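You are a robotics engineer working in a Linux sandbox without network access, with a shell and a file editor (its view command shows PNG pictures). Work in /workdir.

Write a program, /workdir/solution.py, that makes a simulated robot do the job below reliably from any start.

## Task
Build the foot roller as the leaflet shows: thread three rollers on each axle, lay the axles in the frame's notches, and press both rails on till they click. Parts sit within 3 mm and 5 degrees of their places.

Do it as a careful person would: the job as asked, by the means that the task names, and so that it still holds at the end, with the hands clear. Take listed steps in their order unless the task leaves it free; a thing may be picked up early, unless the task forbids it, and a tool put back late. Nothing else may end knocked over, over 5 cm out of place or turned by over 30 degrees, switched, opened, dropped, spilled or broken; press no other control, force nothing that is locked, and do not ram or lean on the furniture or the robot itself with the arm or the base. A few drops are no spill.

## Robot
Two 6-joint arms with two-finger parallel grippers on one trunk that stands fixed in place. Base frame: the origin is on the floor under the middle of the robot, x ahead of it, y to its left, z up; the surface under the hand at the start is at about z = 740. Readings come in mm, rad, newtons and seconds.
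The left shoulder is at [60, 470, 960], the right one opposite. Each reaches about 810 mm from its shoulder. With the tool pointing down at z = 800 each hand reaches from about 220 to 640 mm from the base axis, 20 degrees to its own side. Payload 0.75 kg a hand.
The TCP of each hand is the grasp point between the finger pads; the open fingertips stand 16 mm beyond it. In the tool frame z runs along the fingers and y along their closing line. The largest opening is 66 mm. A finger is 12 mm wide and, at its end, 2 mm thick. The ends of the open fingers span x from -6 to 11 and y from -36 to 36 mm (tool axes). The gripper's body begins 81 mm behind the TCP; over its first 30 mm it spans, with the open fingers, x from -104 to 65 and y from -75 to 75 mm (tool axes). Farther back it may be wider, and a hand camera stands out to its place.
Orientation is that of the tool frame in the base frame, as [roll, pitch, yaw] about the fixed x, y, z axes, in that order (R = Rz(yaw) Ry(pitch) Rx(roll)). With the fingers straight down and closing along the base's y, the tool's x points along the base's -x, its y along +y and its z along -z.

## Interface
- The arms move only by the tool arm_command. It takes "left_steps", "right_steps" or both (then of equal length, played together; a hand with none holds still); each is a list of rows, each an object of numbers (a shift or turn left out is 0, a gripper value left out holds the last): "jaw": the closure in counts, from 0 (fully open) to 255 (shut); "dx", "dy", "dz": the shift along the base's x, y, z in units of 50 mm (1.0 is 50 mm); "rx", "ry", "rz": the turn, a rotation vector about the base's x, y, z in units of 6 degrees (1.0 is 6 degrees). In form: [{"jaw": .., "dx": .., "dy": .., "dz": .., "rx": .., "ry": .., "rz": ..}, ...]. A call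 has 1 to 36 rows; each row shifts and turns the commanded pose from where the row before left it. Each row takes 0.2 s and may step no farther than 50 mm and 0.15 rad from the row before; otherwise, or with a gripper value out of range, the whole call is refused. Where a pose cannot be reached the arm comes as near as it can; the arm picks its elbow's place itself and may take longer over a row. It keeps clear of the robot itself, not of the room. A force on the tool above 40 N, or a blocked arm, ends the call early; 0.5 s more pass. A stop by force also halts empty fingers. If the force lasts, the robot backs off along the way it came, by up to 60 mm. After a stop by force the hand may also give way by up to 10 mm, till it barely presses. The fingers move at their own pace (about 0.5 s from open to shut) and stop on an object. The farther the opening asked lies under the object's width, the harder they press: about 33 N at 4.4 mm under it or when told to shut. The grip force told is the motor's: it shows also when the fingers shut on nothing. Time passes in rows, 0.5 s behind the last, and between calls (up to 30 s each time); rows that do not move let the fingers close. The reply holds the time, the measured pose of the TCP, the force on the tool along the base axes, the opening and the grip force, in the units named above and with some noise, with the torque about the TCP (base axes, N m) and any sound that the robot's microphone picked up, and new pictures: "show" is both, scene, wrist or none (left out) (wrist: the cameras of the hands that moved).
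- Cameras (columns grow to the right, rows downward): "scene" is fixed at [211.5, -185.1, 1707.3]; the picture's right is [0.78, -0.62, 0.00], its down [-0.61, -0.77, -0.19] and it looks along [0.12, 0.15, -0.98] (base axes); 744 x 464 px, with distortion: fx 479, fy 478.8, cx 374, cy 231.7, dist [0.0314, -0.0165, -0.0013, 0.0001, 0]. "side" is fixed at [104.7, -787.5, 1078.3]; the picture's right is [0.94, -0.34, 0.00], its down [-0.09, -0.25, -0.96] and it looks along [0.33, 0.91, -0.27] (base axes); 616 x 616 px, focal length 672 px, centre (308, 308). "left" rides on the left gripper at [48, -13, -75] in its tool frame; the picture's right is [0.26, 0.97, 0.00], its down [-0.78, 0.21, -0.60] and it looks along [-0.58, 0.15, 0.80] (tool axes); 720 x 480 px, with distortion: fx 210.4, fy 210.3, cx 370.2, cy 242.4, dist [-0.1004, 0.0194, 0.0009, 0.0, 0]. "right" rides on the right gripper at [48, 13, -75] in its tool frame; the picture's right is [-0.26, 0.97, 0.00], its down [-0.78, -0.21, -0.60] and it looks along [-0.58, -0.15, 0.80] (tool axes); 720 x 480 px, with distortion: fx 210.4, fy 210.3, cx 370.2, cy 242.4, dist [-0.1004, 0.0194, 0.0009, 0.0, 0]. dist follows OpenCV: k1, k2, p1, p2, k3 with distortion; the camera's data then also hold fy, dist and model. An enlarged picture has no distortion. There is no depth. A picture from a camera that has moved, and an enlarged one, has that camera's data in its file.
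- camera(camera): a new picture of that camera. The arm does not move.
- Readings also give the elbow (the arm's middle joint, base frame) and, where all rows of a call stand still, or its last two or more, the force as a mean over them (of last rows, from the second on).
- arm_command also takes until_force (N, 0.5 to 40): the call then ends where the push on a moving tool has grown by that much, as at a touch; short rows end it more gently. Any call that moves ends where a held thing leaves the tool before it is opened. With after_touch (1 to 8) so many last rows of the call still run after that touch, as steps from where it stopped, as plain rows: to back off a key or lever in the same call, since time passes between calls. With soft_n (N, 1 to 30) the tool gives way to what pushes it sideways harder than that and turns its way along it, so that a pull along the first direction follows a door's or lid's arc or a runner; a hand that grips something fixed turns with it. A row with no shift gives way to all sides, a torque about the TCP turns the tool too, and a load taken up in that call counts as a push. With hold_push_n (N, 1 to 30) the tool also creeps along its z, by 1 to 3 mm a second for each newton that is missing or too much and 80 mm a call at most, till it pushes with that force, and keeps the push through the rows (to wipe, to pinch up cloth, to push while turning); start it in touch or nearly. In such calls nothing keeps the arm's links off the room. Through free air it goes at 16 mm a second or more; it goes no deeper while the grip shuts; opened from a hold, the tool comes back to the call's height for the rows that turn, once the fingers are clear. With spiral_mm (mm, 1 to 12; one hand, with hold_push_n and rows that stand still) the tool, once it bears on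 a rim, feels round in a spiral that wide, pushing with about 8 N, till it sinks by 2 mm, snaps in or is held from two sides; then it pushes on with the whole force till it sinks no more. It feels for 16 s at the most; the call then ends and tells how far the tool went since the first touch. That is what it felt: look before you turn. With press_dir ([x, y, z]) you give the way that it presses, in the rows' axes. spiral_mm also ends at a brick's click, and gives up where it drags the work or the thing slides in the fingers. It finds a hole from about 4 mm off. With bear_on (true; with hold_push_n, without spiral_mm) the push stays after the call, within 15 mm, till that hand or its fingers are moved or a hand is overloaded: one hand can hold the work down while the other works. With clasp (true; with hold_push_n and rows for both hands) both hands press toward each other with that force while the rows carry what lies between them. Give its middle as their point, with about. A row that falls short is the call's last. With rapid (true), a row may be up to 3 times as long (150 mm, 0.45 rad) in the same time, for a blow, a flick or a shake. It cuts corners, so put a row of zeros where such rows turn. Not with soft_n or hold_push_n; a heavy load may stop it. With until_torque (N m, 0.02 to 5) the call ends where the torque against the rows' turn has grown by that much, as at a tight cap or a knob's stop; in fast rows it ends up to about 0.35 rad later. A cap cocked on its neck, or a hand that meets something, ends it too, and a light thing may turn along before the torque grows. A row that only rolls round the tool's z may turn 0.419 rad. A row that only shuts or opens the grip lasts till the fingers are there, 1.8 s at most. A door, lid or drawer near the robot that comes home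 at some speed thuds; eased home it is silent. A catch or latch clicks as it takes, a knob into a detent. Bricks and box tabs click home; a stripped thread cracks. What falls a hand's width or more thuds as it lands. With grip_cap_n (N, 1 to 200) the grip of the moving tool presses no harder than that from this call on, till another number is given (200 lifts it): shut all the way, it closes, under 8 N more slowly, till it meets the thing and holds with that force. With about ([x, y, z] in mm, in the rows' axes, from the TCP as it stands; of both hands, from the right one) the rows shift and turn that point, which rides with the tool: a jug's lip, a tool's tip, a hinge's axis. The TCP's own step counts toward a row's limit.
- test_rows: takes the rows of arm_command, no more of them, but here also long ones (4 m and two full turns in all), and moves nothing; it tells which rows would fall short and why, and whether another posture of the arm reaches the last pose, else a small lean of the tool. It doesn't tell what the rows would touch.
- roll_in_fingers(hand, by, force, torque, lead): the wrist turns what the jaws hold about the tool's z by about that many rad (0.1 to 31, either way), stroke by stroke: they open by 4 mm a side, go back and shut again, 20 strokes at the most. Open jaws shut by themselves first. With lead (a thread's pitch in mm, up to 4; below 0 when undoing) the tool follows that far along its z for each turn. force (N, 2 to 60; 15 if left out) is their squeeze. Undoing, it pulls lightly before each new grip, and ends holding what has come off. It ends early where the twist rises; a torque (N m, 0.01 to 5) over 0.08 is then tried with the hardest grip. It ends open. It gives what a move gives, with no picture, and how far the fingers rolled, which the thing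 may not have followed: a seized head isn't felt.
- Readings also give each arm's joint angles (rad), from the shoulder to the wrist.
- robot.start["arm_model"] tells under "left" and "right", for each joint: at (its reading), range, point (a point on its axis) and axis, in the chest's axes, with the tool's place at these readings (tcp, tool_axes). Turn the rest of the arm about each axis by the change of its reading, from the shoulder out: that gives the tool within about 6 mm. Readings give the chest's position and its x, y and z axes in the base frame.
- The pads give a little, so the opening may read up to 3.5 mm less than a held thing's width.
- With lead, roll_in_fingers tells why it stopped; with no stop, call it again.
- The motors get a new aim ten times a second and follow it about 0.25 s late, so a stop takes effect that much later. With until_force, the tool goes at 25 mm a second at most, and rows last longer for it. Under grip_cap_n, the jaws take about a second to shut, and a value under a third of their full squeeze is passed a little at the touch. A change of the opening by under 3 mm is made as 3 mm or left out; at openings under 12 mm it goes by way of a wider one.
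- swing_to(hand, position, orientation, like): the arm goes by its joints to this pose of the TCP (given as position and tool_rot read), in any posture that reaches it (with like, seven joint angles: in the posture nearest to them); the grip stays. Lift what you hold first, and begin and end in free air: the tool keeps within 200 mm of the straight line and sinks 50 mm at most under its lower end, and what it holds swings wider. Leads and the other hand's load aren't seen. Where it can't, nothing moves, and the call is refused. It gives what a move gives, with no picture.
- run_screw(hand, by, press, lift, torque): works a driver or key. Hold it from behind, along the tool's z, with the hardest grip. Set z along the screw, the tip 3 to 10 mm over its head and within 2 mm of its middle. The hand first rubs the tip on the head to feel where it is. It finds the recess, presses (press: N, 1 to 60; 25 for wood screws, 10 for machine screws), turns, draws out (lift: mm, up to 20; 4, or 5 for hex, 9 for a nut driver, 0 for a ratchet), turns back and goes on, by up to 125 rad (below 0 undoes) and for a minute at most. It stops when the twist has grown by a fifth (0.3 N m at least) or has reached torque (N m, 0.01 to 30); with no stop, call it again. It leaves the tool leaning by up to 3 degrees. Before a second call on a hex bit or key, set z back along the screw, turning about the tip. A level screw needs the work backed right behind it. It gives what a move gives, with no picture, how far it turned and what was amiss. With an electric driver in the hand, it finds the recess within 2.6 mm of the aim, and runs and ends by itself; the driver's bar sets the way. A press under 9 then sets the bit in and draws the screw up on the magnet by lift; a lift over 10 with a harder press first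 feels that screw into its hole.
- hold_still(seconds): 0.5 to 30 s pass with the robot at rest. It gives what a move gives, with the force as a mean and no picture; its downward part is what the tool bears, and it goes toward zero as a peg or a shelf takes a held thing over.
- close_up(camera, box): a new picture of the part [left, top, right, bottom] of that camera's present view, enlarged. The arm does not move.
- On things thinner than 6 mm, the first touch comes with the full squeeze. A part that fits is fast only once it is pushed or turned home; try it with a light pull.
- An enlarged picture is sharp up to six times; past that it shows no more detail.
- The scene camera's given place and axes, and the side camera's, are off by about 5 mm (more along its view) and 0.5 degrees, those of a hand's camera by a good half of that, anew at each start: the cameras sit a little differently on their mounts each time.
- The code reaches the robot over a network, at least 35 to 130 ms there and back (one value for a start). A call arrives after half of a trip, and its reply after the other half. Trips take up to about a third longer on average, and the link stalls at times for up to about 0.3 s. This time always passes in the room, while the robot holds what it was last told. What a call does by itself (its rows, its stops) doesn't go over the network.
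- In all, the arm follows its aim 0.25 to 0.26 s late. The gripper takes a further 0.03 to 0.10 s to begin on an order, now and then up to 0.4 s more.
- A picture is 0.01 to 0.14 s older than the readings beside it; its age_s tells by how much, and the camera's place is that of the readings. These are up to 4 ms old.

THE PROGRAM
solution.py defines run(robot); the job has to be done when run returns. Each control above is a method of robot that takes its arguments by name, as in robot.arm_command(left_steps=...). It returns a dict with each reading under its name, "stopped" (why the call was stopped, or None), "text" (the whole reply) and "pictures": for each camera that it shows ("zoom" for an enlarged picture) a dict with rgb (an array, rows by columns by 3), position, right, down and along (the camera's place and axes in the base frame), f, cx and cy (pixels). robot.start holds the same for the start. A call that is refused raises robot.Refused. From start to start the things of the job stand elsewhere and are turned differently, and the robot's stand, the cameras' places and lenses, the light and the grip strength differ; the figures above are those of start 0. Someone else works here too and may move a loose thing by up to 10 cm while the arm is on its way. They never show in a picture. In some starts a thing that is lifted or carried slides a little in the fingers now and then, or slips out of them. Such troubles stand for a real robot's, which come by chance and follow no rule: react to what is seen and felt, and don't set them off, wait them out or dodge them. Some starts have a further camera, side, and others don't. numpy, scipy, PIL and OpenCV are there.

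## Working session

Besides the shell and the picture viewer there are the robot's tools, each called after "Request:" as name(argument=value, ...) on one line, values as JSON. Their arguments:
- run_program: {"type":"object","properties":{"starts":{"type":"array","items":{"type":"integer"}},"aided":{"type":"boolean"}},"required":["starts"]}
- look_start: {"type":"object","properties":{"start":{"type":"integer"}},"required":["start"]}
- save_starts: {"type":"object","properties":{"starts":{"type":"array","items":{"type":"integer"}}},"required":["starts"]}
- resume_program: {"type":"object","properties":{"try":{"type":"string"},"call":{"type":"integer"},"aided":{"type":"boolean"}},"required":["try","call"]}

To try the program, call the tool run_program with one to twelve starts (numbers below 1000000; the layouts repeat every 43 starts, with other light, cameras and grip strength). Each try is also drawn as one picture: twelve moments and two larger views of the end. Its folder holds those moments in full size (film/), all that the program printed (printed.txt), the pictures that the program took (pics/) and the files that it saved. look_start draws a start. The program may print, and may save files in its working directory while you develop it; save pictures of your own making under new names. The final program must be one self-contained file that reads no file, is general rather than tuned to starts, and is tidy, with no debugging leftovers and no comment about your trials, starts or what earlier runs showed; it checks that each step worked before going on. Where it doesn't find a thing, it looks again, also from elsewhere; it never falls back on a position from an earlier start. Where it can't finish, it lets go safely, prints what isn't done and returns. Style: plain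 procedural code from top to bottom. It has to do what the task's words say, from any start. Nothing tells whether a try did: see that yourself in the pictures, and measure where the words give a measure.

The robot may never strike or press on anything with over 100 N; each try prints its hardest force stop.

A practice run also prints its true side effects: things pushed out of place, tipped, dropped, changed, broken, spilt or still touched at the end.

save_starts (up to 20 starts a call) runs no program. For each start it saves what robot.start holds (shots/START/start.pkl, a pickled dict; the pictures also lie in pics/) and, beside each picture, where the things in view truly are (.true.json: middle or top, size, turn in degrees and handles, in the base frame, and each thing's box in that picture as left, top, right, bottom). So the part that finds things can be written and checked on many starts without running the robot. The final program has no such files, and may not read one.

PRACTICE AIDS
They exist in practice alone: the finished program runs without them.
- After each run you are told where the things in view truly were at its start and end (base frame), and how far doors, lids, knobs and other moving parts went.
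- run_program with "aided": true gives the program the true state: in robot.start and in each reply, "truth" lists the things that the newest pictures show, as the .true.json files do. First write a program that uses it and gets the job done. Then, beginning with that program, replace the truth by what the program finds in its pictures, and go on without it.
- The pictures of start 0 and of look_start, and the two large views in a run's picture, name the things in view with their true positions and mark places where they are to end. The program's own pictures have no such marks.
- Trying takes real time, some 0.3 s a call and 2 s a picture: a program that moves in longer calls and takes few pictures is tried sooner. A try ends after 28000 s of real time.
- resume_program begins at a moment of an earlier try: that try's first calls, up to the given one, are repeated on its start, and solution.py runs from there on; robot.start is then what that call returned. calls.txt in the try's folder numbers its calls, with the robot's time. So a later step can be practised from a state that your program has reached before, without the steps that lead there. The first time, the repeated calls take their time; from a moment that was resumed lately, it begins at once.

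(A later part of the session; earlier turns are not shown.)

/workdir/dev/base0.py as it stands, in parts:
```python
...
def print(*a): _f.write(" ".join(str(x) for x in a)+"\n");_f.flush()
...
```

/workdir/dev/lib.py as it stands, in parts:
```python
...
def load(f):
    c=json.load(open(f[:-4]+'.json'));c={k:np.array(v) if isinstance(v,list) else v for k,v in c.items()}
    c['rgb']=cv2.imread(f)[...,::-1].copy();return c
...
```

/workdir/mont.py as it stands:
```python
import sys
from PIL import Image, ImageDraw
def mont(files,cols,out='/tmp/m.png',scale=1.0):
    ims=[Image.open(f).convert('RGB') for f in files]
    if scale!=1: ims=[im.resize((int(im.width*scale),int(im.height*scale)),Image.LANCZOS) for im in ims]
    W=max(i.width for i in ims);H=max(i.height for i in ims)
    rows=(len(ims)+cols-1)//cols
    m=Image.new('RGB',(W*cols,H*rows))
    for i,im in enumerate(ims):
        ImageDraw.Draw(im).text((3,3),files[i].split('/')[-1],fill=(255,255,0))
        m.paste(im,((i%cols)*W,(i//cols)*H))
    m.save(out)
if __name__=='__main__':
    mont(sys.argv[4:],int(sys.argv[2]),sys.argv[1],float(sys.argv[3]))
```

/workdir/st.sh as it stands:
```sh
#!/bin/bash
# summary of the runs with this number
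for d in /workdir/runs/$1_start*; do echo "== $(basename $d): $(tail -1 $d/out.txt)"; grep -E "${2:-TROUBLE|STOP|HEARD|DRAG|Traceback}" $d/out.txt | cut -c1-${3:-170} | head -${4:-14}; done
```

```bash
cd /workdir && ./st.sh 032 "TROUBLE|STOP|INJECT|Traceback|   at " 190 40 | grep -v "^$" | sed -n 1,200p | awk '/== 032_start46/,/== 032_start60/' | cut -c1-200
```

```text
== 032_start46: 510 END cpu 100
161 INJECT ribbed None
164 TROUBLE the ribbed slipped out of the fingers | command < command < drive < move < travel < bring_over < lay < move_roller < thread_axles
259 INJECT axle None
262 TROUBLE the axle slipped out of the fingers | command < command < drive < move < travel < bring_over < skewer < thread_axles
337 TROUBLE the axle is no longer where it was | confirm < grasp < take_hold < fetch < fetch < skewer < thread_axles
348 TROUBLE something is in the way of the right hand | settle < grasp < take_hold < fetch < fetch < skewer < thread_axles
357 TROUBLE something is in the way of the right hand | settle < grasp < take_hold < fetch < fetch < skewer < thread_axles
364 STOP stopped in row 6 (right hand): the force on the tool passed its limit at 44 N (the readings are from after the stop); the commanded pose is now the measured one
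364 TROUBLE stopped in row 6 (right hand): the force on the tool passed its limit at 44 N (the readings are from after the stop); the commanded pose is now the measured one | command < comma
373 INJECT axle None
376 TROUBLE the axle slipped out of the fingers | command < command < drive < move < fetch < fetch < skewer < thread_axles
389 INJECT axle None
392 TROUBLE the axle slipped out of the fingers | command < command < drive < move < fetch < fetch < skewer < thread_axles
489 STOP stopped in row 2 (right hand): the force on the tool passed its limit at 40 N (the readings are from after the stop); the commanded pose is now the measured one
489 TROUBLE stopped in row 2 (right hand): the force on the tool passed its limit at 40 N (the readings are from after the stop); the commanded pose is now the measured one | command < comma
495 TROUBLE the right hand did not get where it was sent | move < grasp < take_hold < fetch < fetch < skewer < thread_axles
496 TROUBLE the right hand did not get where it was sent | move < stand_back
503 STOP stopped in row 2 (right hand): the force on the tool passed its limit at 40 N (the readings are from after the stop); the commanded pose is now the measured one
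503 TROUBLE stopped in row 2 (right hand): the force on the tool passed its limit at 40 N (the readings are from after the stop); the commanded pose is now the measured one | command < comma
509 TROUBLE the right hand did not get where it was sent | move < grasp < take_hold < fetch < fetch < skewer < thread_axles
510 TROUBLE the right hand did not get where it was sent | move < stand_back
== 032_start49: 763 END cpu 124
200 INJECT knobbly None
203 TROUBLE the knobbly slipped out of the fingers | command < command < drive < move < travel < bring_over < lay < move_roller < thread_axles
580 INJECT axle ('knobbly', 'smooth', 'knobbly')
583 TROUBLE the axle slipped out of the fingers | command < command < drive < move < fetch < fetch < seat < lay_axles
612 TROUBLE the axle has slid in its rollers | seat < lay_axles
620 TROUBLE the left hand did not get where it was sent | move < hover < lay < rethread < lay_axles
651 INJECT axle ('knobbly', 'smooth', 'knobbly')
654 TROUBLE the axle slipped out of the fingers | command < command < drive < move < travel < bring_over < seat < lay_axles
666 TROUBLE something is in the way of the left hand | settle < grasp < take_hold < fetch < fetch < seat < lay_axles
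681 INJECT axle ('knobbly', 'smooth', 'knobbly')
684 TROUBLE the axle slipped out of the fingers | command < command < drive < move < travel < bring_over < seat < lay_axles
710 INJECT axle ('knobbly', 'smooth', 'knobbly')
713 TROUBLE the axle slipped out of the fingers | command < command < drive < settle < hover < seat < lay_axles
730 STOP stopped in row 6 (left hand): the force on the tool passed its limit at 40 N (the readings are from after the stop); the commanded pose is now the measured one
730 TROUBLE stopped in row 6 (left hand): the force on the tool passed its limit at 40 N (the readings are from after the stop); the commanded pose is now the measured one | command < comman
731 STOP stopped in row 5 (left hand): the force on the tool passed its limit at 40 N (the readings are from after the stop); the commanded pose is now the measured one
731 TROUBLE stopped in row 5 (left hand): the force on the tool passed its limit at 40 N (the readings are from after the stop); the commanded pose is now the measured one | command < comman
732 STOP stopped in row 5 (left hand): the force on the tool passed its limit at 40 N (the readings are from after the stop); the commanded pose is now the measured one
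732 TROUBLE stopped in row 5 (left hand): the force on the tool passed its limit at 40 N (the readings are from after the stop); the commanded pose is now the measured one | command < comman
734 STOP stopped in row 2 (left hand): the force on the tool passed its limit at 40 N (the readings are from after the stop); the commanded pose is now the measured one
734 TROUBLE stopped in row 2 (left hand): the force on the tool passed its limit at 40 N (the readings are from after the stop); the commanded pose is now the measured one | command < comman
736 STOP stopped in row 2 (left hand): the force on the tool passed its limit at 40 N (the readings are from after the stop); the commanded pose is now the measured one
736 TROUBLE stopped in row 2 (left hand): the force on the tool passed its limit at 40 N (the readings are from after the stop); the commanded pose is now the measured one | command < comman
739 STOP stopped in row 26 (left hand): the force on the tool changed by as much as was asked; the commanded pose now lies on the row's line, as far along as the tool got
763 TROUBLE the axle cannot be found | find_lost < survey
== 032_start60: 773 END cpu 100
```

```bash
cd /workdir && awk '$1>=326 && $1<=364' runs/032_start46/out.txt | cut -c1-210 | grep -v "look.*scene" | head -50; echo ....; awk '$1>=483 && $1<=496' runs/032_start46/out.txt | cut -c1-210 | head -20
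```

```text
327 look 76 left f210 *fin:34/36 *fin:35/37 rac:42/46 fra:24/25 kno:6/7 kno:10/10 smo:1/1 kno:14/14 kno:28/28 rib:16/21 rib:8/8 rib:7/7 axl:3/4
327 TRUE ribbed [472.0, 105.0, 768.0] -90.0 90 est-true [ 2.6 -5.7 0.2] hd -0.9 pitch 0.2
327 TRUE knobbly [426.0, 105.0, 768.0] -90.0 90 est-true [ 2.2 -5. 0. ] hd -0.9 pitch 0.2
327 TRUE ribbed [380.0, 105.0, 768.0] -90.0 90 est-true [ 2.5 -4.3 -0.1] hd -0.9 pitch 0.2
327 PLAN axle cost 13.7 take right[ 528. -254. 756. 89. -0. 0.] off -28 put left[247. 103. 776. -1. -0. -0.] off 28 give right[ 432. -160. 869. -0. 50. -0.] off -28 left[376. 160. 869. -0. -50. -0.] off 28
332 look 77 right f210 *fin:34/34 *fin:11/36 fra:55/60 sta:22/23 rai:2/2 axl:1/1 axl:30/65
337 look 78 right f210 *fin:34/34 *fin:23/37 fra:42/42 sta:16/17 axl:0/69
337 TROUBLE the axle is no longer where it was | confirm < grasp < take_hold < fetch < fetch < skewer < thread_axles
337 CKPT trouble cpu 52
342 search axle scene 165 1.08/0.49@[ 550. -267. 744. -90. 0.] 1.06/0.48@[ 550. -242. 744. -86. 0.] 0.58/0.09@[ 622. -189. 744. 10. 0.]
342 CKPT thread cpu 53
342 PLAN axle cost 14.1 take right[ 547. -235. 756. 91. -0. 0.] off -28 put left[247. 103. 776. -1. -0. -0.] off 28 give right[ 432. -160. 869. -0. 50. -0.] off -28 left[376. 160. 869. -0. -50. -0.] off 28
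345 look 79 right f210 *fin:34/34 *fin:19/37 fra:52/61 sta:12/13 axl:29/66
348 TROUBLE something is in the way of the right hand | settle < grasp < take_hold < fetch < fetch < skewer < thread_axles
348 CKPT trouble cpu 57
351 CKPT thread cpu 57
351 PLAN axle cost 14.5 take right[ 548. -234. 756. 90. 0. -0.] off -28 put left[247. 103. 776. -1. -0. -0.] off 28 give right[ 432. -160. 869. -0. 50. -0.] off -28 left[376. 160. 869. -0. -50. -0.] off 28
354 look 80 right f210 *fin:34/34 *fin:22/37 fra:57/63 sta:13/13 axl:0/57
354 look 81 right f210 *fin:34/34 *fin:22/37 fra:57/63 sta:13/13 axl:33/63
357 TROUBLE something is in the way of the right hand | settle < grasp < take_hold < fetch < fetch < skewer < thread_axles
357 CKPT trouble cpu 63
360 CKPT thread cpu 63
360 PLAN axle cost 7.4 take right[ 557. -345. 759. -90. 0. 14.] off 28 put left[204. 104. 777. -1. -0. -12.] off -28 give right[ 428. -143. 869. -20. 38. 12.] off 28 left[380. 142. 870. -20. -38. -12.] off -28
363 look 82 right f210 *fin:18/35 *fin:37/37 fra:43/54 sta:29/30 rai:9/10 rai:19/24 axl:25/29 axl:31/61
364 STOP stopped in row 6 (right hand): the force on the tool passed its limit at 44 N (the readings are from after the stop); the commanded pose is now the measured one
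364 TROUBLE stopped in row 6 (right hand): the force on the tool passed its limit at 44 N (the readings are from after the stop); the commanded pose is now the measured one | command < command < drive < move < 
364 CKPT trouble cpu 66
....
487 look 106 right f210 *fin:34/34 *fin:12/37 fra:46/58 sta:4/5 axl:24/55
489 STOP stopped in row 2 (right hand): the force on the tool passed its limit at 40 N (the readings are from after the stop); the commanded pose is now the measured one
489 TROUBLE stopped in row 2 (right hand): the force on the tool passed its limit at 40 N (the readings are from after the stop); the commanded pose is now the measured one | command < command < drive < settle 
489 CKPT trouble cpu 87
491 CKPT thread cpu 88
491 PLAN axle cost 8.6 take right[ 560. -225. 757. 89. 0. -0.] off -28 put left[248. 173. 776. -1. -0. -0.] off 28 give right[ 432. -160. 869. -0. 50. -0.] off -28 left[376. 160. 869. -0. -50. -0.] off 28
494 look 107 right f210 *fin:33/34 *fin:16/37 fra:53/61 sta:7/8 axl:24/56
495 TROUBLE the right hand did not get where it was sent | move < grasp < take_hold < fetch < fetch < skewer < thread_axles
495 CKPT trouble cpu 92
496 TROUBLE the right hand did not get where it was sent | move < stand_back
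496 CKPT trouble cpu 92
```

View /workdir/runs/032_start46/film.png

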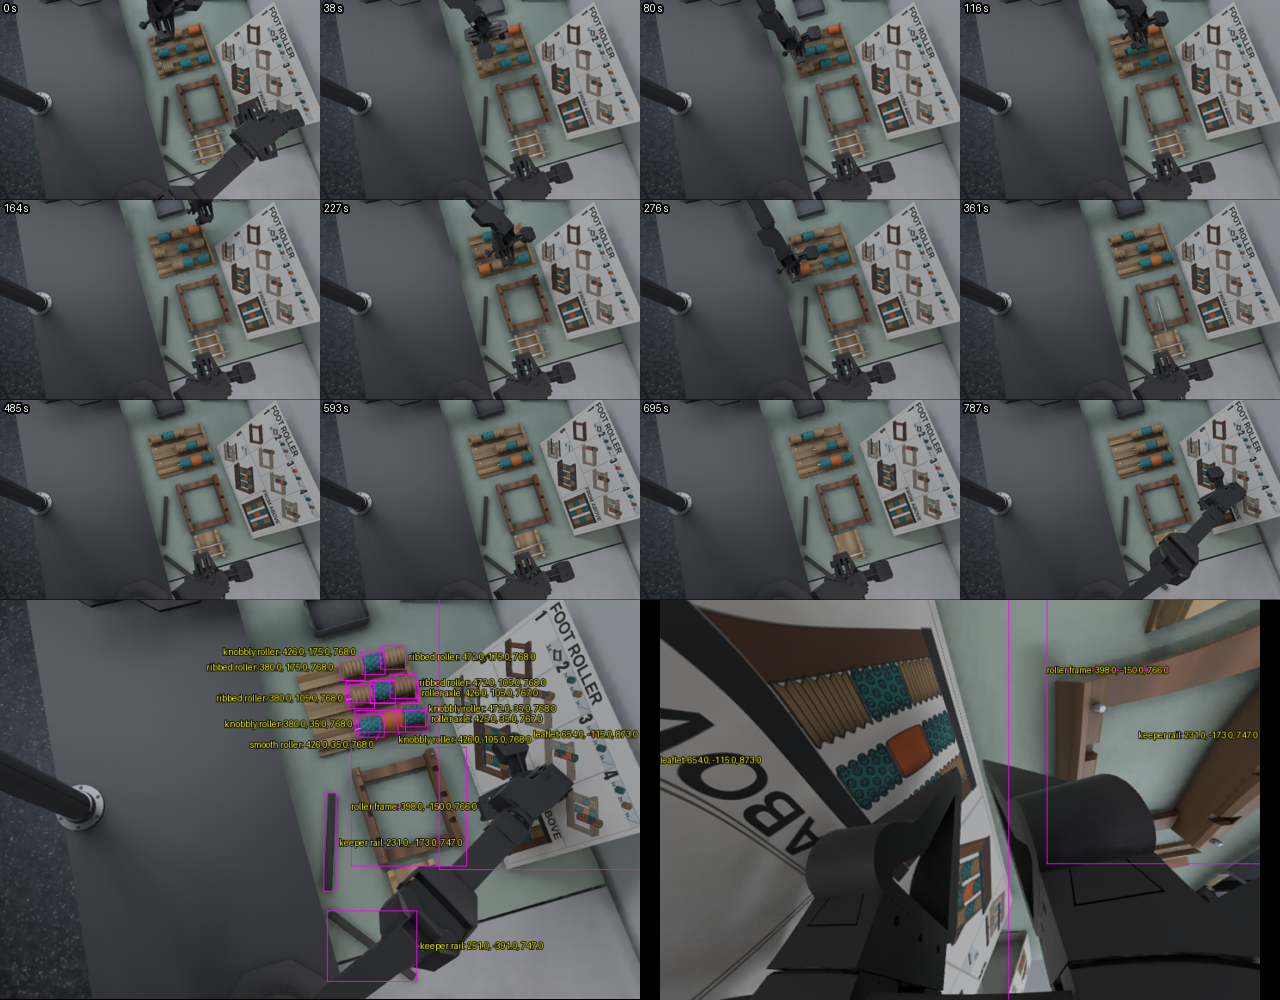

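```bash
cd /workdir && grep -n "search axle" runs/032_start46/out.txt | cut -c1-230 | head -12; grep "search axle" runs/032_start{43,49,60}/out.txt | cut -c6-200 | head -12; ls runs/032_start46/pics | head -12
```

```text
20: 12 search axle scene 165 1.21/0.43@[ 533. -287. 744. -90. 0.] 1.53/0.87@[ 370. -324. 763. -2. 0.] 1.48/0.88@[ 370. -284. 763. 2. 0.]
21: 13 search axle scene 165 1.21/0.43@[ 534. -287. 744. -90. 0.] 1.54/0.88@[ 371. -285. 763. -2. 0.]
22: 14 search axle scene 165 1.20/0.43@[ 534. -288. 744. -90. 0.]
176:266 search axle scene 165 1.53/0.85@[ 377. -193. 752. 86. 0.]
229:342 search axle scene 165 1.08/0.49@[ 550. -267. 744. -90. 0.] 1.06/0.48@[ 550. -242. 744. -86. 0.] 0.58/0.09@[ 622. -189. 744. 10. 0.]
256:380 search axle scene 165 1.52/0.87@[ 367. -325. 763. 2. 0.]
266:396 search axle scene 165 1.46/0.87@[ 368. -327. 763. 2. 0.]
032_start43/out.txt: 15 search axle scene 165 1.55/0.84@[ 429. -217. 763. 2. 0.]
032_start43/out.txt: 15 search axle scene 165 1.60/0.89@[ 430. -293. 763. 2. 0.]
032_start43/out.txt: 16 search axle scene 165 1.57/0.87@[ 430. -257. 763. 2. 0.]
032_start43/out.txt:268 search axle scene 165 1.53/0.83@[ 431. -229. 763. 2. 0.]
032_start43/out.txt:289 search axle scene 165 1.54/0.93@[ 437. -250. 766. -18. 0.]
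032_start43/out.txt:306 search axle scene 165 1.52/0.90@[ 438. -253. 766. -18. 0.]
032_start43/out.txt:348 search axle scene 165 1.54/0.85@[ 426. -230. 763. 2. 0.]
032_start49/out.txt: 17 search axle scene 165 1.63/0.94@[ 468. -272. 764. 2. 0.] 0.67/0.07@[ 559. -345. 744. 14. 0.]
032_start49/out.txt: 18 search axle scene 165 1.58/0.92@[ 468. -236. 764. 2. 0.] 0.67/0.07@[ 559. -345. 744. 14. 0.]
032_start49/out.txt: 19 search axle scene 165 1.51/0.87@[ 468. -197. 763. 2. 0.] 0.68/0.07@[ 558. -345. 744. 14. 0.]
032_start49/out.txt:587 search axle scene 165 1.59/0.69@[ 45. -70. 28. 0. 0.]
032_start49/out.txt:639 search axle scene 165 1.71/0.80@[ 45. -70. 28. 0. 0.]
000_left.json
000_left.png
000_right.json
000_right.png
000_scene.json
000_scene.png
000_side.json
000_side.png
004_scene.json
004_scene.png
005_zoom.json
005_zoom.png
```

```bash
cd /workdir && ls runs/032_start46/pics | sed -n 13,40p | tr '\n' ' '; head -19 runs/032_start46/out.txt | cut -c1-200; python3 mont.py /tmp/m.png 2 0.9 runs/032_start46/pics/004_scene.png runs/032_start46/pics/014_zoom.png
```

```text
006_zoom.json 006_zoom.png 007_zoom.json 007_zoom.png 008_zoom.json 008_zoom.png 009_zoom.json 009_zoom.png 011_zoom.json 011_zoom.png 012_zoom.json 012_zoom.png 013_zoom.json 013_zoom.png 015_zoom.json 015_zoom.png 016_zoom.json 016_zoom.png 017_zoom.json 017_zoom.png 020_left.json 020_left.png 022_left.json 022_left.png 025_left.json 025_left.png 027_left.json 027_left.png   3 search rack scene 480 1.66/0.96@[377. 102. 740. -2. 0.]
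  4 look 1 scene f1704 rac:229/246
  4 search frame scene 480 1.59/0.96@[ 392. -152. 740. -90. 0.] 1.09/0.57@[ 390. -152. 740. 2. 0.]
  5 look 2 scene f1593 rac:52/52 fra:336/345
  5 search stand scene 480 1.54/0.87@[ 369. -327. 740. -2. 0.] 1.11/0.46@[ 366. -323. 740. 86. 0.]
  6 look 3 scene f1568 fra:132/135 sta:95/111
  6 search rail scene 480 1.73/0.93@[ 229. -178. 747. 70. 0.]
  7 look 4 scene f1538 fra:236/238 sta:71/84 rai:105/160
  7 search rail scene 480 0.65/0.14@[ 14. 441. 747. -14. 0.] 1.35/0.85@[ 254. -400. 747. -54. 0.] 0.98/0.50@[ 294. -469. 747. -2. 0.] 0.97/0.50@[ 396. -471. 747. 2. 0.]
  8 look 5 scene f1543 fra:26/29 sta:92/109 rai:38/60 rai:57/86
  9 search knobbly scene 165 1.89/0.93@[ 78. -70. 28. 0. 0.] 1.85/0.91@[-0. 0. 28. 0. 0.] 1.81/0.93@[ 78. -70. 28. 0. 0.] 1.80/0.93@[ 78. -70. 28. 0. 0.]
  9 search knobbly scene 165 1.86/0.91@[ 0. 0. 28. 0. 0.] 1.78/0.91@[ 0. 0. 28. 0. 0.] 1.77/0.91@[ 1. 0. 28. 0. 0.] 1.76/0.91@[ 0. 0. 28. 0. 0.]
  9 search smooth scene 165 1.83/0.88@[78. 70. 28. 0. 0.] 1.78/0.88@[77. 70. 28. 0. 0.] 1.78/0.88@[78. 70. 28. 0. 0.] 1.78/0.88@[78. 70. 28. 0. 0.]
  9 search knobbly scene 165 1.84/0.89@[ 0. -70. 28. 0. 0.] 1.76/0.89@[ 0. -70. 28. 0. 0.] 1.75/0.89@[ 1. -70. 28. 0. 0.] 1.73/0.89@[ 0. -70. 28. 0. 0.]
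  9 search knobbly scene 165 1.79/0.84@[-78. 0. 28. 0. 0.] 1.69/0.84@[-78. 0. 28. 0. 0.] 1.69/0.84@[-78. 0. 28. 0. 0.] 1.68/0.84@[-77. 0. 28. 0. 0.]
 10 search ribbed scene 165 1.46/0.56@[ 2. 70. 28. 0. 0.] 1.39/0.50@[-74. -70. 28. 0. 0.] 1.27/0.44@[-75. 70. 28. 0. 0.]
 10 search ribbed scene 165 1.39/0.50@[-74. -70. 28. 0. 0.] 1.27/0.44@[-75. 70. 28. 0. 0.] 1.22/0.44@[-75. 70. 28. 0. 0.]
 11 search ribbed scene 165 1.54/0.67@[-74. 70. 28. 0. 0.]
 11 search ribbed scene 165 1.28/0.50@[86. 0. 28. 0. 0.]Traceback (most recent call last):
  File "/workdir/mont.py", line 14, in <module>
    mont(sys.argv[4:],int(sys.argv[2]),sys.argv[1],float(sys.argv[3]))
    ~~~~^^^^^^^^^^^^^^^^^^^^^^^^^^^^^^^^^^^^^^^^^^^^^^^^^^^^^^^^^^^^^^
  File "/workdir/mont.py", line 4, in mont
    ims=[Image.open(f).convert('RGB') for f in files]
         ~~~~~~~~~~^^^
    fp = builtins.open(filename, "rb")
FileNotFoundError: [Errno 2] No such file or directory: 'runs/032_start46/pics/014_zoom.png'
```

View /tmp/m.png

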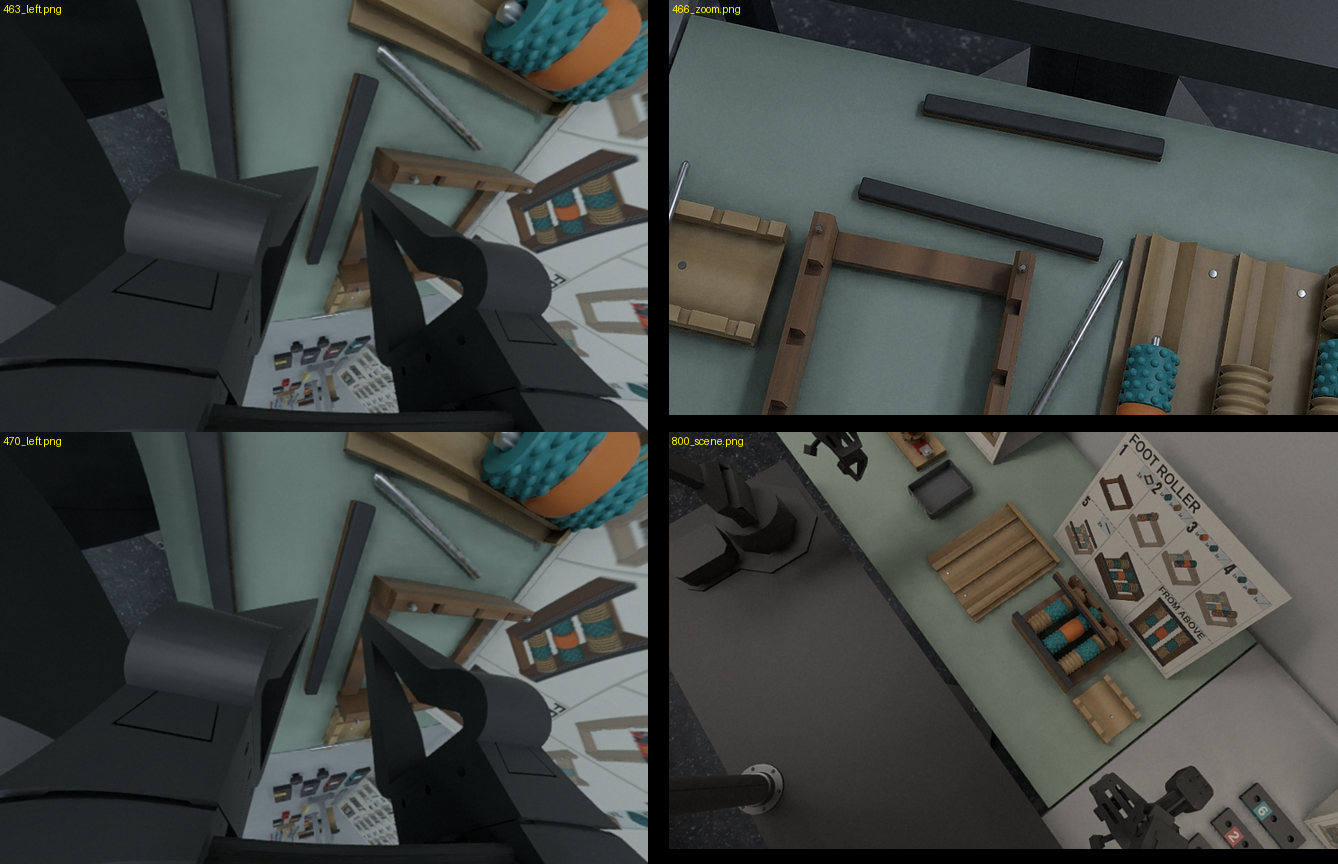

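```bash
cd /workdir && python3 mont.py /tmp/m.png 2 0.85 runs/032_start46/pics/004_scene.png runs/032_start46/pics/017_zoom.png
```

```text
(no output)
```

View /tmp/m.png

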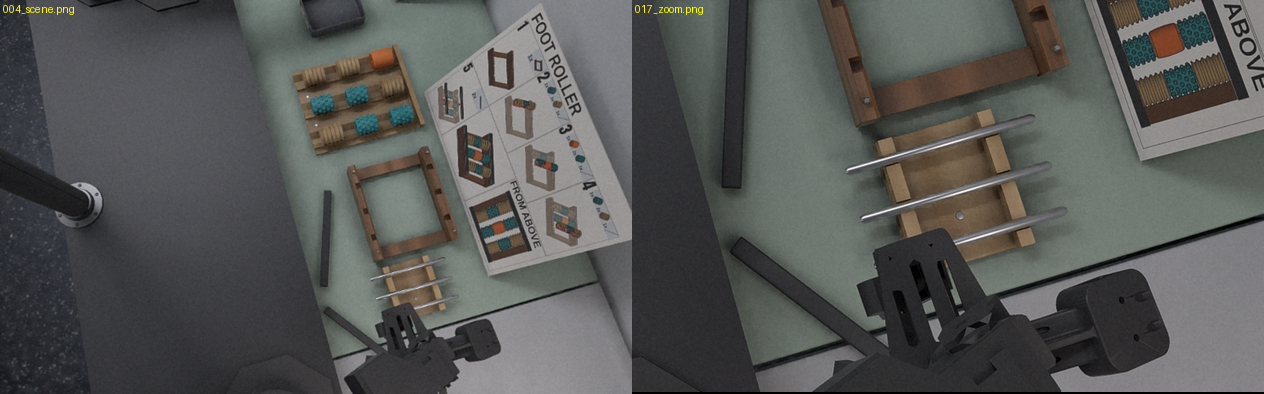

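```bash
cd /workdir && ls runs/032_start46 | grep -v look | grep -v ck_ | tr '\n' ' '; sed -n '2,4p;494,497p' runs/032_start46/calls.txt | cut -c1-330; echo; awk '$1>=583 && $1<=651' runs/032_start49/out.txt | cut -c1-200 | grep -v " look " | head -50
```

```text
calls.txt drives.pkl film film.png out.txt pics printed.txt solution.py 2 6.3 s arm_command
3 6.4 s camera
4 7.2 s close_up
494 746.1 s camera
495 747.9 s arm_command
496 749.7 s arm_command
497 751.5 s arm_command

583 at [525.3 128.9 837.7]
583 TROUBLE the axle slipped out of the fingers | command < command < drive < move < fetch < fetch < seat < lay_axles
583 CKPT trouble cpu 76
587 search axle scene 165 1.59/0.69@[ 45. -70. 28. 0. 0.]
588 CKPT lay cpu 78
588 PLAN axle cost 3.8 take left[485. 132. 776. 1. 0. -12.] off 0 put left[478. 87. 786. -3. -36. -12.] off 0
599 grasp left axle miss [ 0.2 -0.7 -0.1] gap 37.3
602 post [ 541.8 -259.9 866.2 93.9 0. -38. ] 3.2
606 TRUE axle [514.0, -27.0, 837.0] -79.0 86 est-true [-0.2 -2. -1. ] hd 1.4 pitch 3.8
611 TRUE axle [512.0, -33.0, 808.0] -92.0 89 est-true [ 0.5 -1.8 0. ] hd -3.2 pitch 0.2
612 over 30 [-0. -0.7 -0. -0. 0.1 -0. ]
612 TROUBLE the axle has slid in its rollers | seat < lay_axles
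612 CKPT trouble cpu 81
615 CKPT lay cpu 81
615 PLAN axle cost 7.0 take left[258. 406. 968. -2. 0. -11.] off 0 put left[ 549. 132. 776. -180. -0. -12.] off 0
619 TRUE axle [518.0, 138.0, 850.0] -106.0 86 est-true [-7.5 -2.5 0.1] hd -180.0 pitch 4.7
620 TROUBLE the left hand did not get where it was sent | move < hover < lay < rethread < lay_axles
620 CKPT trouble cpu 82
622 PLAN axle cost 1.9 take left[268. 408. 959. -1. 0. -13.] off 0 put left[482. 132. 776. -0. 0. -12.] off 0
626 TRUE axle [524.0, 136.0, 837.0] 93.0 91 est-true [ 0.1 -2.5 -0.9] hd -0.3 pitch -1.7
631 TRUE axle [521.0, 133.0, 781.0] 87.0 89 est-true [-0.3 -2. -1.5] hd -0.5 pitch -0.1
632 over 12 [ 0.1 0.6 -0.3 0. 0.1 -0.1]
639 search axle scene 165 1.71/0.80@[ 45. -70. 28. 0. 0.]
640 CKPT lay cpu 86
640 PLAN axle cost 4.8 take left[ 431. 132. 773. -180. -0. 24.] off 0 put left[ 427. 47. 784. -183. 24. 24.] off 0
650 grasp left axle miss [0.1 0.9 0.1] gap 38.9
651 INJECT axle ('knobbly', 'smooth', 'knobbly')
```

```bash
cd /workdir && awk '$1>=600 && $1<=645' runs/032_start49/out.txt | cut -c1-230 | grep " look " | head -30; cat dev/q6.py; python3 dev/q6.py runs/032_start49 615 622 | cut -c1-220
```

```text
604 look 150 right f466 *fin:21/21 *fin:69/78 *fin:52/64 rac:34/34 fra:134/162 rai:29/29 rai:28/37 *kno:43/51 kno:21/25 *smo:30/53 *kno:17/20 rib:36/53 rib:16/24 axl:1/2 *axl:2/10
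605 look 151 scene f1543 *fin:18/18 *fin:1/4 rac:20/20 fra:125/151 sta:8/9 rai:107/107 rai:82/110 *kno:28/33 kno:9/13 *smo:17/22 *kno:31/35 rib:32/48 *axl:7/15
606 look 152 left f210 *fin:17/24 *fin:19/24 *fin:15/18 *fin:4/5 rac:10/10 fra:33/53 sta:30/30 *kno:13/21 kno:10/11 *smo:34/38 *kno:40/47 rib:4/5 rib:10/10
609 look 153 right f480 *fin:0/1 *fin:38/39 *fin:69/79 *fin:48/58 rac:25/25 fra:64/83 rai:22/22 rai:50/60 *kno:51/62 kno:36/47 *smo:36/40 *kno:23/27 rib:51/81 rib:21/31 rib:9/9 axl:2/3 axl:0/2 *axl:2/10
610 look 154 scene f1586 *fin:12/12 *fin:0/4 rac:14/14 fra:120/139 sta:18/18 rai:99/99 rai:87/124 *kno:16/19 kno:9/12 *smo:11/11 *kno:37/41 rib:34/49 *axl:4/15
611 look 155 left f210 *fin:21/24 *fin:17/25 *fin:14/18 rac:8/8 fra:20/52 sta:22/22 *kno:15/20 kno:13/13 *smo:37/41 *kno:43/52 rib:2/2 rib:7/8
618 look 156 scene f1633 rac:147/152 fra:99/99 rai:9/17 *kno:17/21 *smo:1/1 *kno:10/11 *axl:5/11
619 look 157 left f210 *fin:20/23 *fin:13/25 rac:6/6 fra:72/74 sta:13/13 rai:13/13 *kno:12/14 kno:10/11 *smo:32/38 *kno:48/56 kno:13/13 rib:8/9 rib:6/12 rib:3/7 rib:7/7
625 look 158 scene f1656 rac:138/138 fra:117/117 rai:11/30 *kno:15/17 *kno:10/13 *axl:6/14
626 look 159 left f210 *fin:23/24 *fin:25/26 rac:27/33 fra:66/66 *kno:14/21 kno:2/2 *smo:34/39 *kno:48/55 kno:2/2 rib:8/10 rib:8/12 axl:0/3
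630 look 160 scene f1743 rac:133/133 fra:141/143 rai:18/48 *kno:17/19 *kno:16/18 rib:4/7 axl:4/6 *axl:8/14
631 look 161 left f210 *fin:20/24 *fin:20/26 rac:36/36 fra:46/47 *kno:16/21 *smo:35/40 *kno:47/55 kno:1/2 rib:7/7
640 look 162 scene f1525 rac:154/156 fra:143/145 rai:22/23 rai:22/43 kno:27/29 smo:24/25 kno:38/40 kno:19/22 rib:11/13 rib:8/13 axl:13/13 axl:9/13
644 look 163 left f210 *fin:30/34 *fin:32/34 rac:79/81 fra:76/82 sta:13/14 rai:29/30 kno:27/27 kno:11/11 smo:29/29 kno:35/35 kno:16/17 rib:10/12 rib:15/18 rib:6/9 rib:1/2 axl:3/4
import pickle,sys,numpy as np
np.set_printoptions(precision=1,suppress=True,linewidth=200)
D=pickle.load(open(sys.argv[1]+'/drives.pkl','rb'))
for d in D:
    if int(sys.argv[2])<=d['n']<=int(sys.argv[3]):
        print(d['n'],d['hand'][0],'want',1e3*(d['path'][-1]-d['q0']),'cmd',1e3*(d['aim']-d['aim0']),'err',1e3*(d['q']-d['path'][-1]) if 'q' in d else '',d.get('force'))
print(np.round(d['q0'],2).tolist())
615 l want [ -449.7 -1432.4  1709.   -507.5    65.8  -265.1] cmd [ -450.4 -1387.9  1691.6  -514.4    79.7  -264.4] err [ -0.6 -13.4 -37.3  32.6  52.2 -39.5] [ 9.7 -3.3 -2.2]
616 l want [  352.1  1354.  -1612.     76.7   469.6 -2762.7] cmd [  356.3  1353.  -1638.2    87.6   496.1 -2774.5] err [  -3.3  220.4 -416.3   -8.1  283.4   17.5] [-7.3  5.2 -0.2]
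617 l want [   3.3 -195.3  472.9    8.1 -364.9  -23.4] cmd [   2.3  -38.5   99.6    9.8 -115.7  -18.1] err [  -3.   199.8 -482.    -8.4  369.5   21.7] [-7.1  5.2  0.7]
620 l want [   5.3 -152.3  531.2    0.7 -477.8  -25.4] cmd [   4.    19.4   77.3   -2.4 -136.4  -18.9] err [  -5.5  140.5 -487.9    0.3  459.8   25.2] [ 6.5 -3.8 -2.4]
621 l want [ -351.3 -1550.8  2039.1  -128.7  -886.3  2798.4] cmd [ -353.5 -1535.5  2046.2  -131.9  -887.5  2800.4] err [ 27.1  44.1 -61.2 -14.2  98.7  19.2] [ 9.3 -3.1 -4. ]
[0.76, -0.08, 2.02, 0.01, 0.99, 0.0]
```

```bash
cd /workdir && awk '$1>=651 && $1<=763' runs/032_start49/out.txt | cut -c1-170 | grep -v " look \|CKPT\|STOP" | head -44; python3 dev/q6.py runs/032_start49 728 737 | cut -c1-220
```

```text
651 INJECT axle ('knobbly', 'smooth', 'knobbly')
654 at [520.3 130.8 843. ]
654 TROUBLE the axle slipped out of the fingers | command < command < drive < move < travel < bring_over < seat < lay_axles
659 search axle scene 165 1.79/0.90@[520. 138. 771. 6. 0.]
660 PLAN axle cost 6.9 take left[390. 163. 779. 3. -12. -39.] off 0 put left[394. 7. 787. -3. -12. -36.] off 0
666 TROUBLE something is in the way of the left hand | settle < grasp < take_hold < fetch < fetch < seat < lay_axles
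669 PLAN axle cost 7.5 take left[393. 129. 780. 3. 0. -39.] off 0 put left[394. 7. 787. -3. -12. -36.] off 0
679 grasp left axle miss [0. 0.6 0.3] gap 38.9
681 INJECT axle ('knobbly', 'smooth', 'knobbly')
684 at [519.7 7.5 849.5]
684 TROUBLE the axle slipped out of the fingers | command < command < drive < move < travel < bring_over < seat < lay_axles
688 search axle scene 165 1.59/0.74@[515. -20. 760. 30. 0.]
689 PLAN axle cost 10.0 take right[424. -31. 769. 32. -12. -24.] off 0 put right[430. -31. 788. -3. -0. -24.] off 0
697 grasp right axle miss [0.3 0.1 0.1] gap 38.0
700 post [440.3 242.3 903.4 -73.3 0. -38. ] 3.7
704 TRUE axle [506.0, -36.0, 830.0] 88.0 88 est-true [ 2.3 -1.7 0.2] hd -2.9 pitch 1.4
709 TRUE axle [507.0, -33.0, 808.0] 87.0 90 est-true [ 1. -1.8 -0. ] hd -2.7 pitch -0.2
710 INJECT axle ('knobbly', 'smooth', 'knobbly')
713 at [512.9 -33.1 824.2]
713 TROUBLE the axle slipped out of the fingers | command < command < drive < settle < hover < seat < lay_axles
718 search axle scene 165 1.67/0.77@[509. -40. 793. -6. 0.]
719 PLAN axle cost 6.8 take left[414. 45. 802. -1. -24. -17.] off -34 put left[395. 132. 777. -0. 0. -24.] off -34
729 grasp left axle miss [-0.6 -0.6 0.6] gap 38.0
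730 TROUBLE stopped in row 6 (left hand): the force on the tool passed its limit at 40 N (the readings are from after the stop); the commanded pose is now the measured on
731 TROUBLE stopped in row 5 (left hand): the force on the tool passed its limit at 40 N (the readings are from after the stop); the commanded pose is now the measured on
732 TROUBLE stopped in row 5 (left hand): the force on the tool passed its limit at 40 N (the readings are from after the stop); the commanded pose is now the measured on
734 TROUBLE stopped in row 2 (left hand): the force on the tool passed its limit at 40 N (the readings are from after the stop); the commanded pose is now the measured on
736 TROUBLE stopped in row 2 (left hand): the force on the tool passed its limit at 40 N (the readings are from after the stop); the commanded pose is now the measured on
745 search axle scene 165 0.64/0.31@[322. 403. 760. -6. 0.]
745 search axle scene 480 0.61/0.29@[546. 198. 775. -6. 0.] 0.53/0.21@[552. 185. 786. 86. 0.] 0.45/0.15@[548. 192. 777. 50. 0.]
747 search axle left 260 0.78/0.47@[326. 407. 760. 2. 0.]
749 search axle scene 165 0.65/0.33@[322. 403. 760. -6. 0.]
749 search axle scene 480 0.61/0.29@[546. 198. 775. -6. 0.] 0.53/0.21@[552. 185. 786. 86. 0.] 0.45/0.15@[548. 192. 777. 50. 0.]
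751 search axle left 260 0.59/0.25@[490. -19. 794. -82. 0.] 0.80/0.50@[512. 10. 785. -18. 0.]
753 search axle scene 165 
753 search axle scene 480 0.61/0.29@[546. 198. 775. -6. 0.] 0.52/0.21@[552. 185. 786. 86. 0.] 0.45/0.15@[548. 192. 777. 50. 0.]
756 search axle right 260 0.43/0.13@[288. 381. 760. -90. 0.]
758 search axle scene 165 0.66/0.33@[322. 403. 760. -6. 0.]
758 search axle scene 480 0.61/0.29@[546. 198. 775. -6. 0.] 0.53/0.21@[552. 185. 786. 86. 0.] 0.45/0.15@[548. 192. 777. 50. 0.]
760 search axle right 260 0.54/0.23@[451. -81. 814. 74. 0.]
762 search axle scene 165 0.64/0.32@[322. 403. 760. -6. 0.]
762 search axle scene 480 0.61/0.29@[546. 198. 775. -6. 0.] 0.53/0.21@[552. 185. 786. 86. 0.] 0.45/0.15@[548. 192. 777. 50. 0.] 0.61/0.31@[546. 194. 778. 22. 0.]
763 TROUBLE the axle cannot be found | find_lost < survey
763 END cpu 124
728 l want [  1.4   9.4 -18.5   3.3  12.   -0.6] cmd [  1.    6.5 -12.7   6.3   8.1   0.2] err [-1.4  2.8 -3.5  2.9  2.4 -0.5] [-12.7  14.6   3.5]
730 l want [  0.  -84.9 -30.6  -7.2 115.    9.3] cmd [   0.8 -121.6  -34.3  -14.6  112.7   20.9] err  None
731 l want [  0.  -86.2 -41.1  -6.7 127.1   9.4] cmd [   0.  -103.7  -49.6   -8.7  130.6   11.4] err  None
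732 l want [  0.  -73.4 -45.7  -4.1 118.9   6.5] cmd [  0.  -90.9 -54.1  -6.2 122.3   8.5] err  None
733 l want [  0.  -53.4 -44.6  -2.8  97.8   5.1] cmd [  0.  -70.9 -52.8  -4.9 101.1   7.1] err [  0.1  54.2 -20.7  -2.7  11.4   2.9] [ 13.3 -15.5 -18.4]
734 l want [ -605.4 -1275.3  1421.7   -94.8   -35.7  -597. ] cmd [ -607.5 -1217.   1432.    -92.3   -30.8  -600.1] err  None
735 l want [  0.  -45.3 -44.9  -1.7  90.    3.6] cmd [  0.  -62.8 -53.   -3.3  93.3   5.6] err [ -0.5  45.1 -15.9   3.8  -0.1  -4.5] [ 17.5 -21.5 -18.1]
736 l want [ -606.1 -1274.7  1439.2   -80.8   -65.2  -602.1] cmd [ -608.4 -1225.4  1450.8   -80.4   -64.   -607.4] err  None
737 l want [  0.  -34.  -40.9  -1.3  74.8   3.2] cmd [  0.  -51.6 -48.8  -3.   78.    5.2] err [  1.1  27.8 -42.   -1.2  15.9   1.9] [  4.7  -4.9 -10.7]
[0.76, -0.08, 2.02, 0.01, 0.99, 0.0]
```

View /workdir/runs/032_start49/film.png

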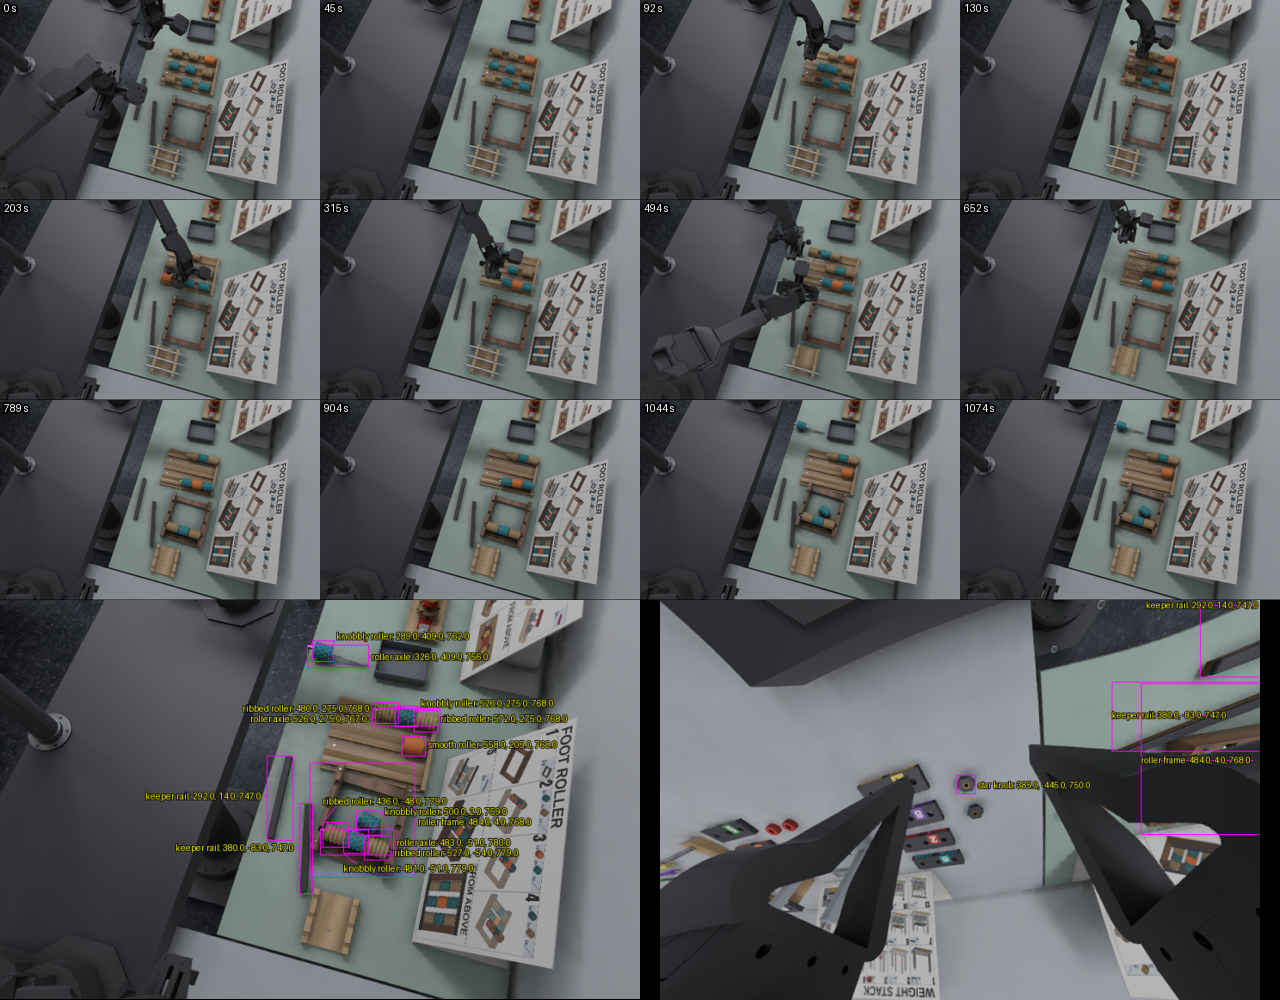

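```bash
cd /workdir && python3 - <<'EOF'
import pickle,glob,numpy as np
np.set_printoptions(precision=0,suppress=True,linewidth=200)
P=[];S=[]
for f in sorted(glob.glob('shots/*/start.pkl')):
    s=pickle.load(open(f,'rb'));P.append(s['pictures']['scene']['position']);S.append(np.array(s['arm_model']['right']['point'][1])+s['chest position'])
P=np.array(P);S=np.array(S);print(len(P),P.min(0),P.max(0),S.min(0),S.max(0));print(np.sort(P[:,1]))
import json
print(json.load(open('runs/032_start46/pics/004_scene.json'))['position'])
EOF
sed -n 2,3p runs/032_start46/calls.txt; python3 dev/q6.py runs/032_start46 1 2 | tail -1
```

```text
46 [ -48. -375. 1661.] [ 661.  340. 2034.] [  60. -470.  960.] [  60. -470.  960.]
[-375. -274. -266. -264. -223. -214. -197. -185. -173. -165. -160. -157. -156. -154. -151. -141. -138. -127. -122. -116. -110. -102. -102. -101. -101.  -99.  -95.  -94.  -89.  -78.  -69.  -54.  -42.
  -34.   -8.   11.   12.   49.   52.   88.   95.  133.  228.  277.  292.  340.]
[164.3, -317.5, 1738.3]
2 6.3 s arm_command
3 6.4 s camera
[0.46, 0.87, 1.03, 0.04, 1.14, -1.07]
```

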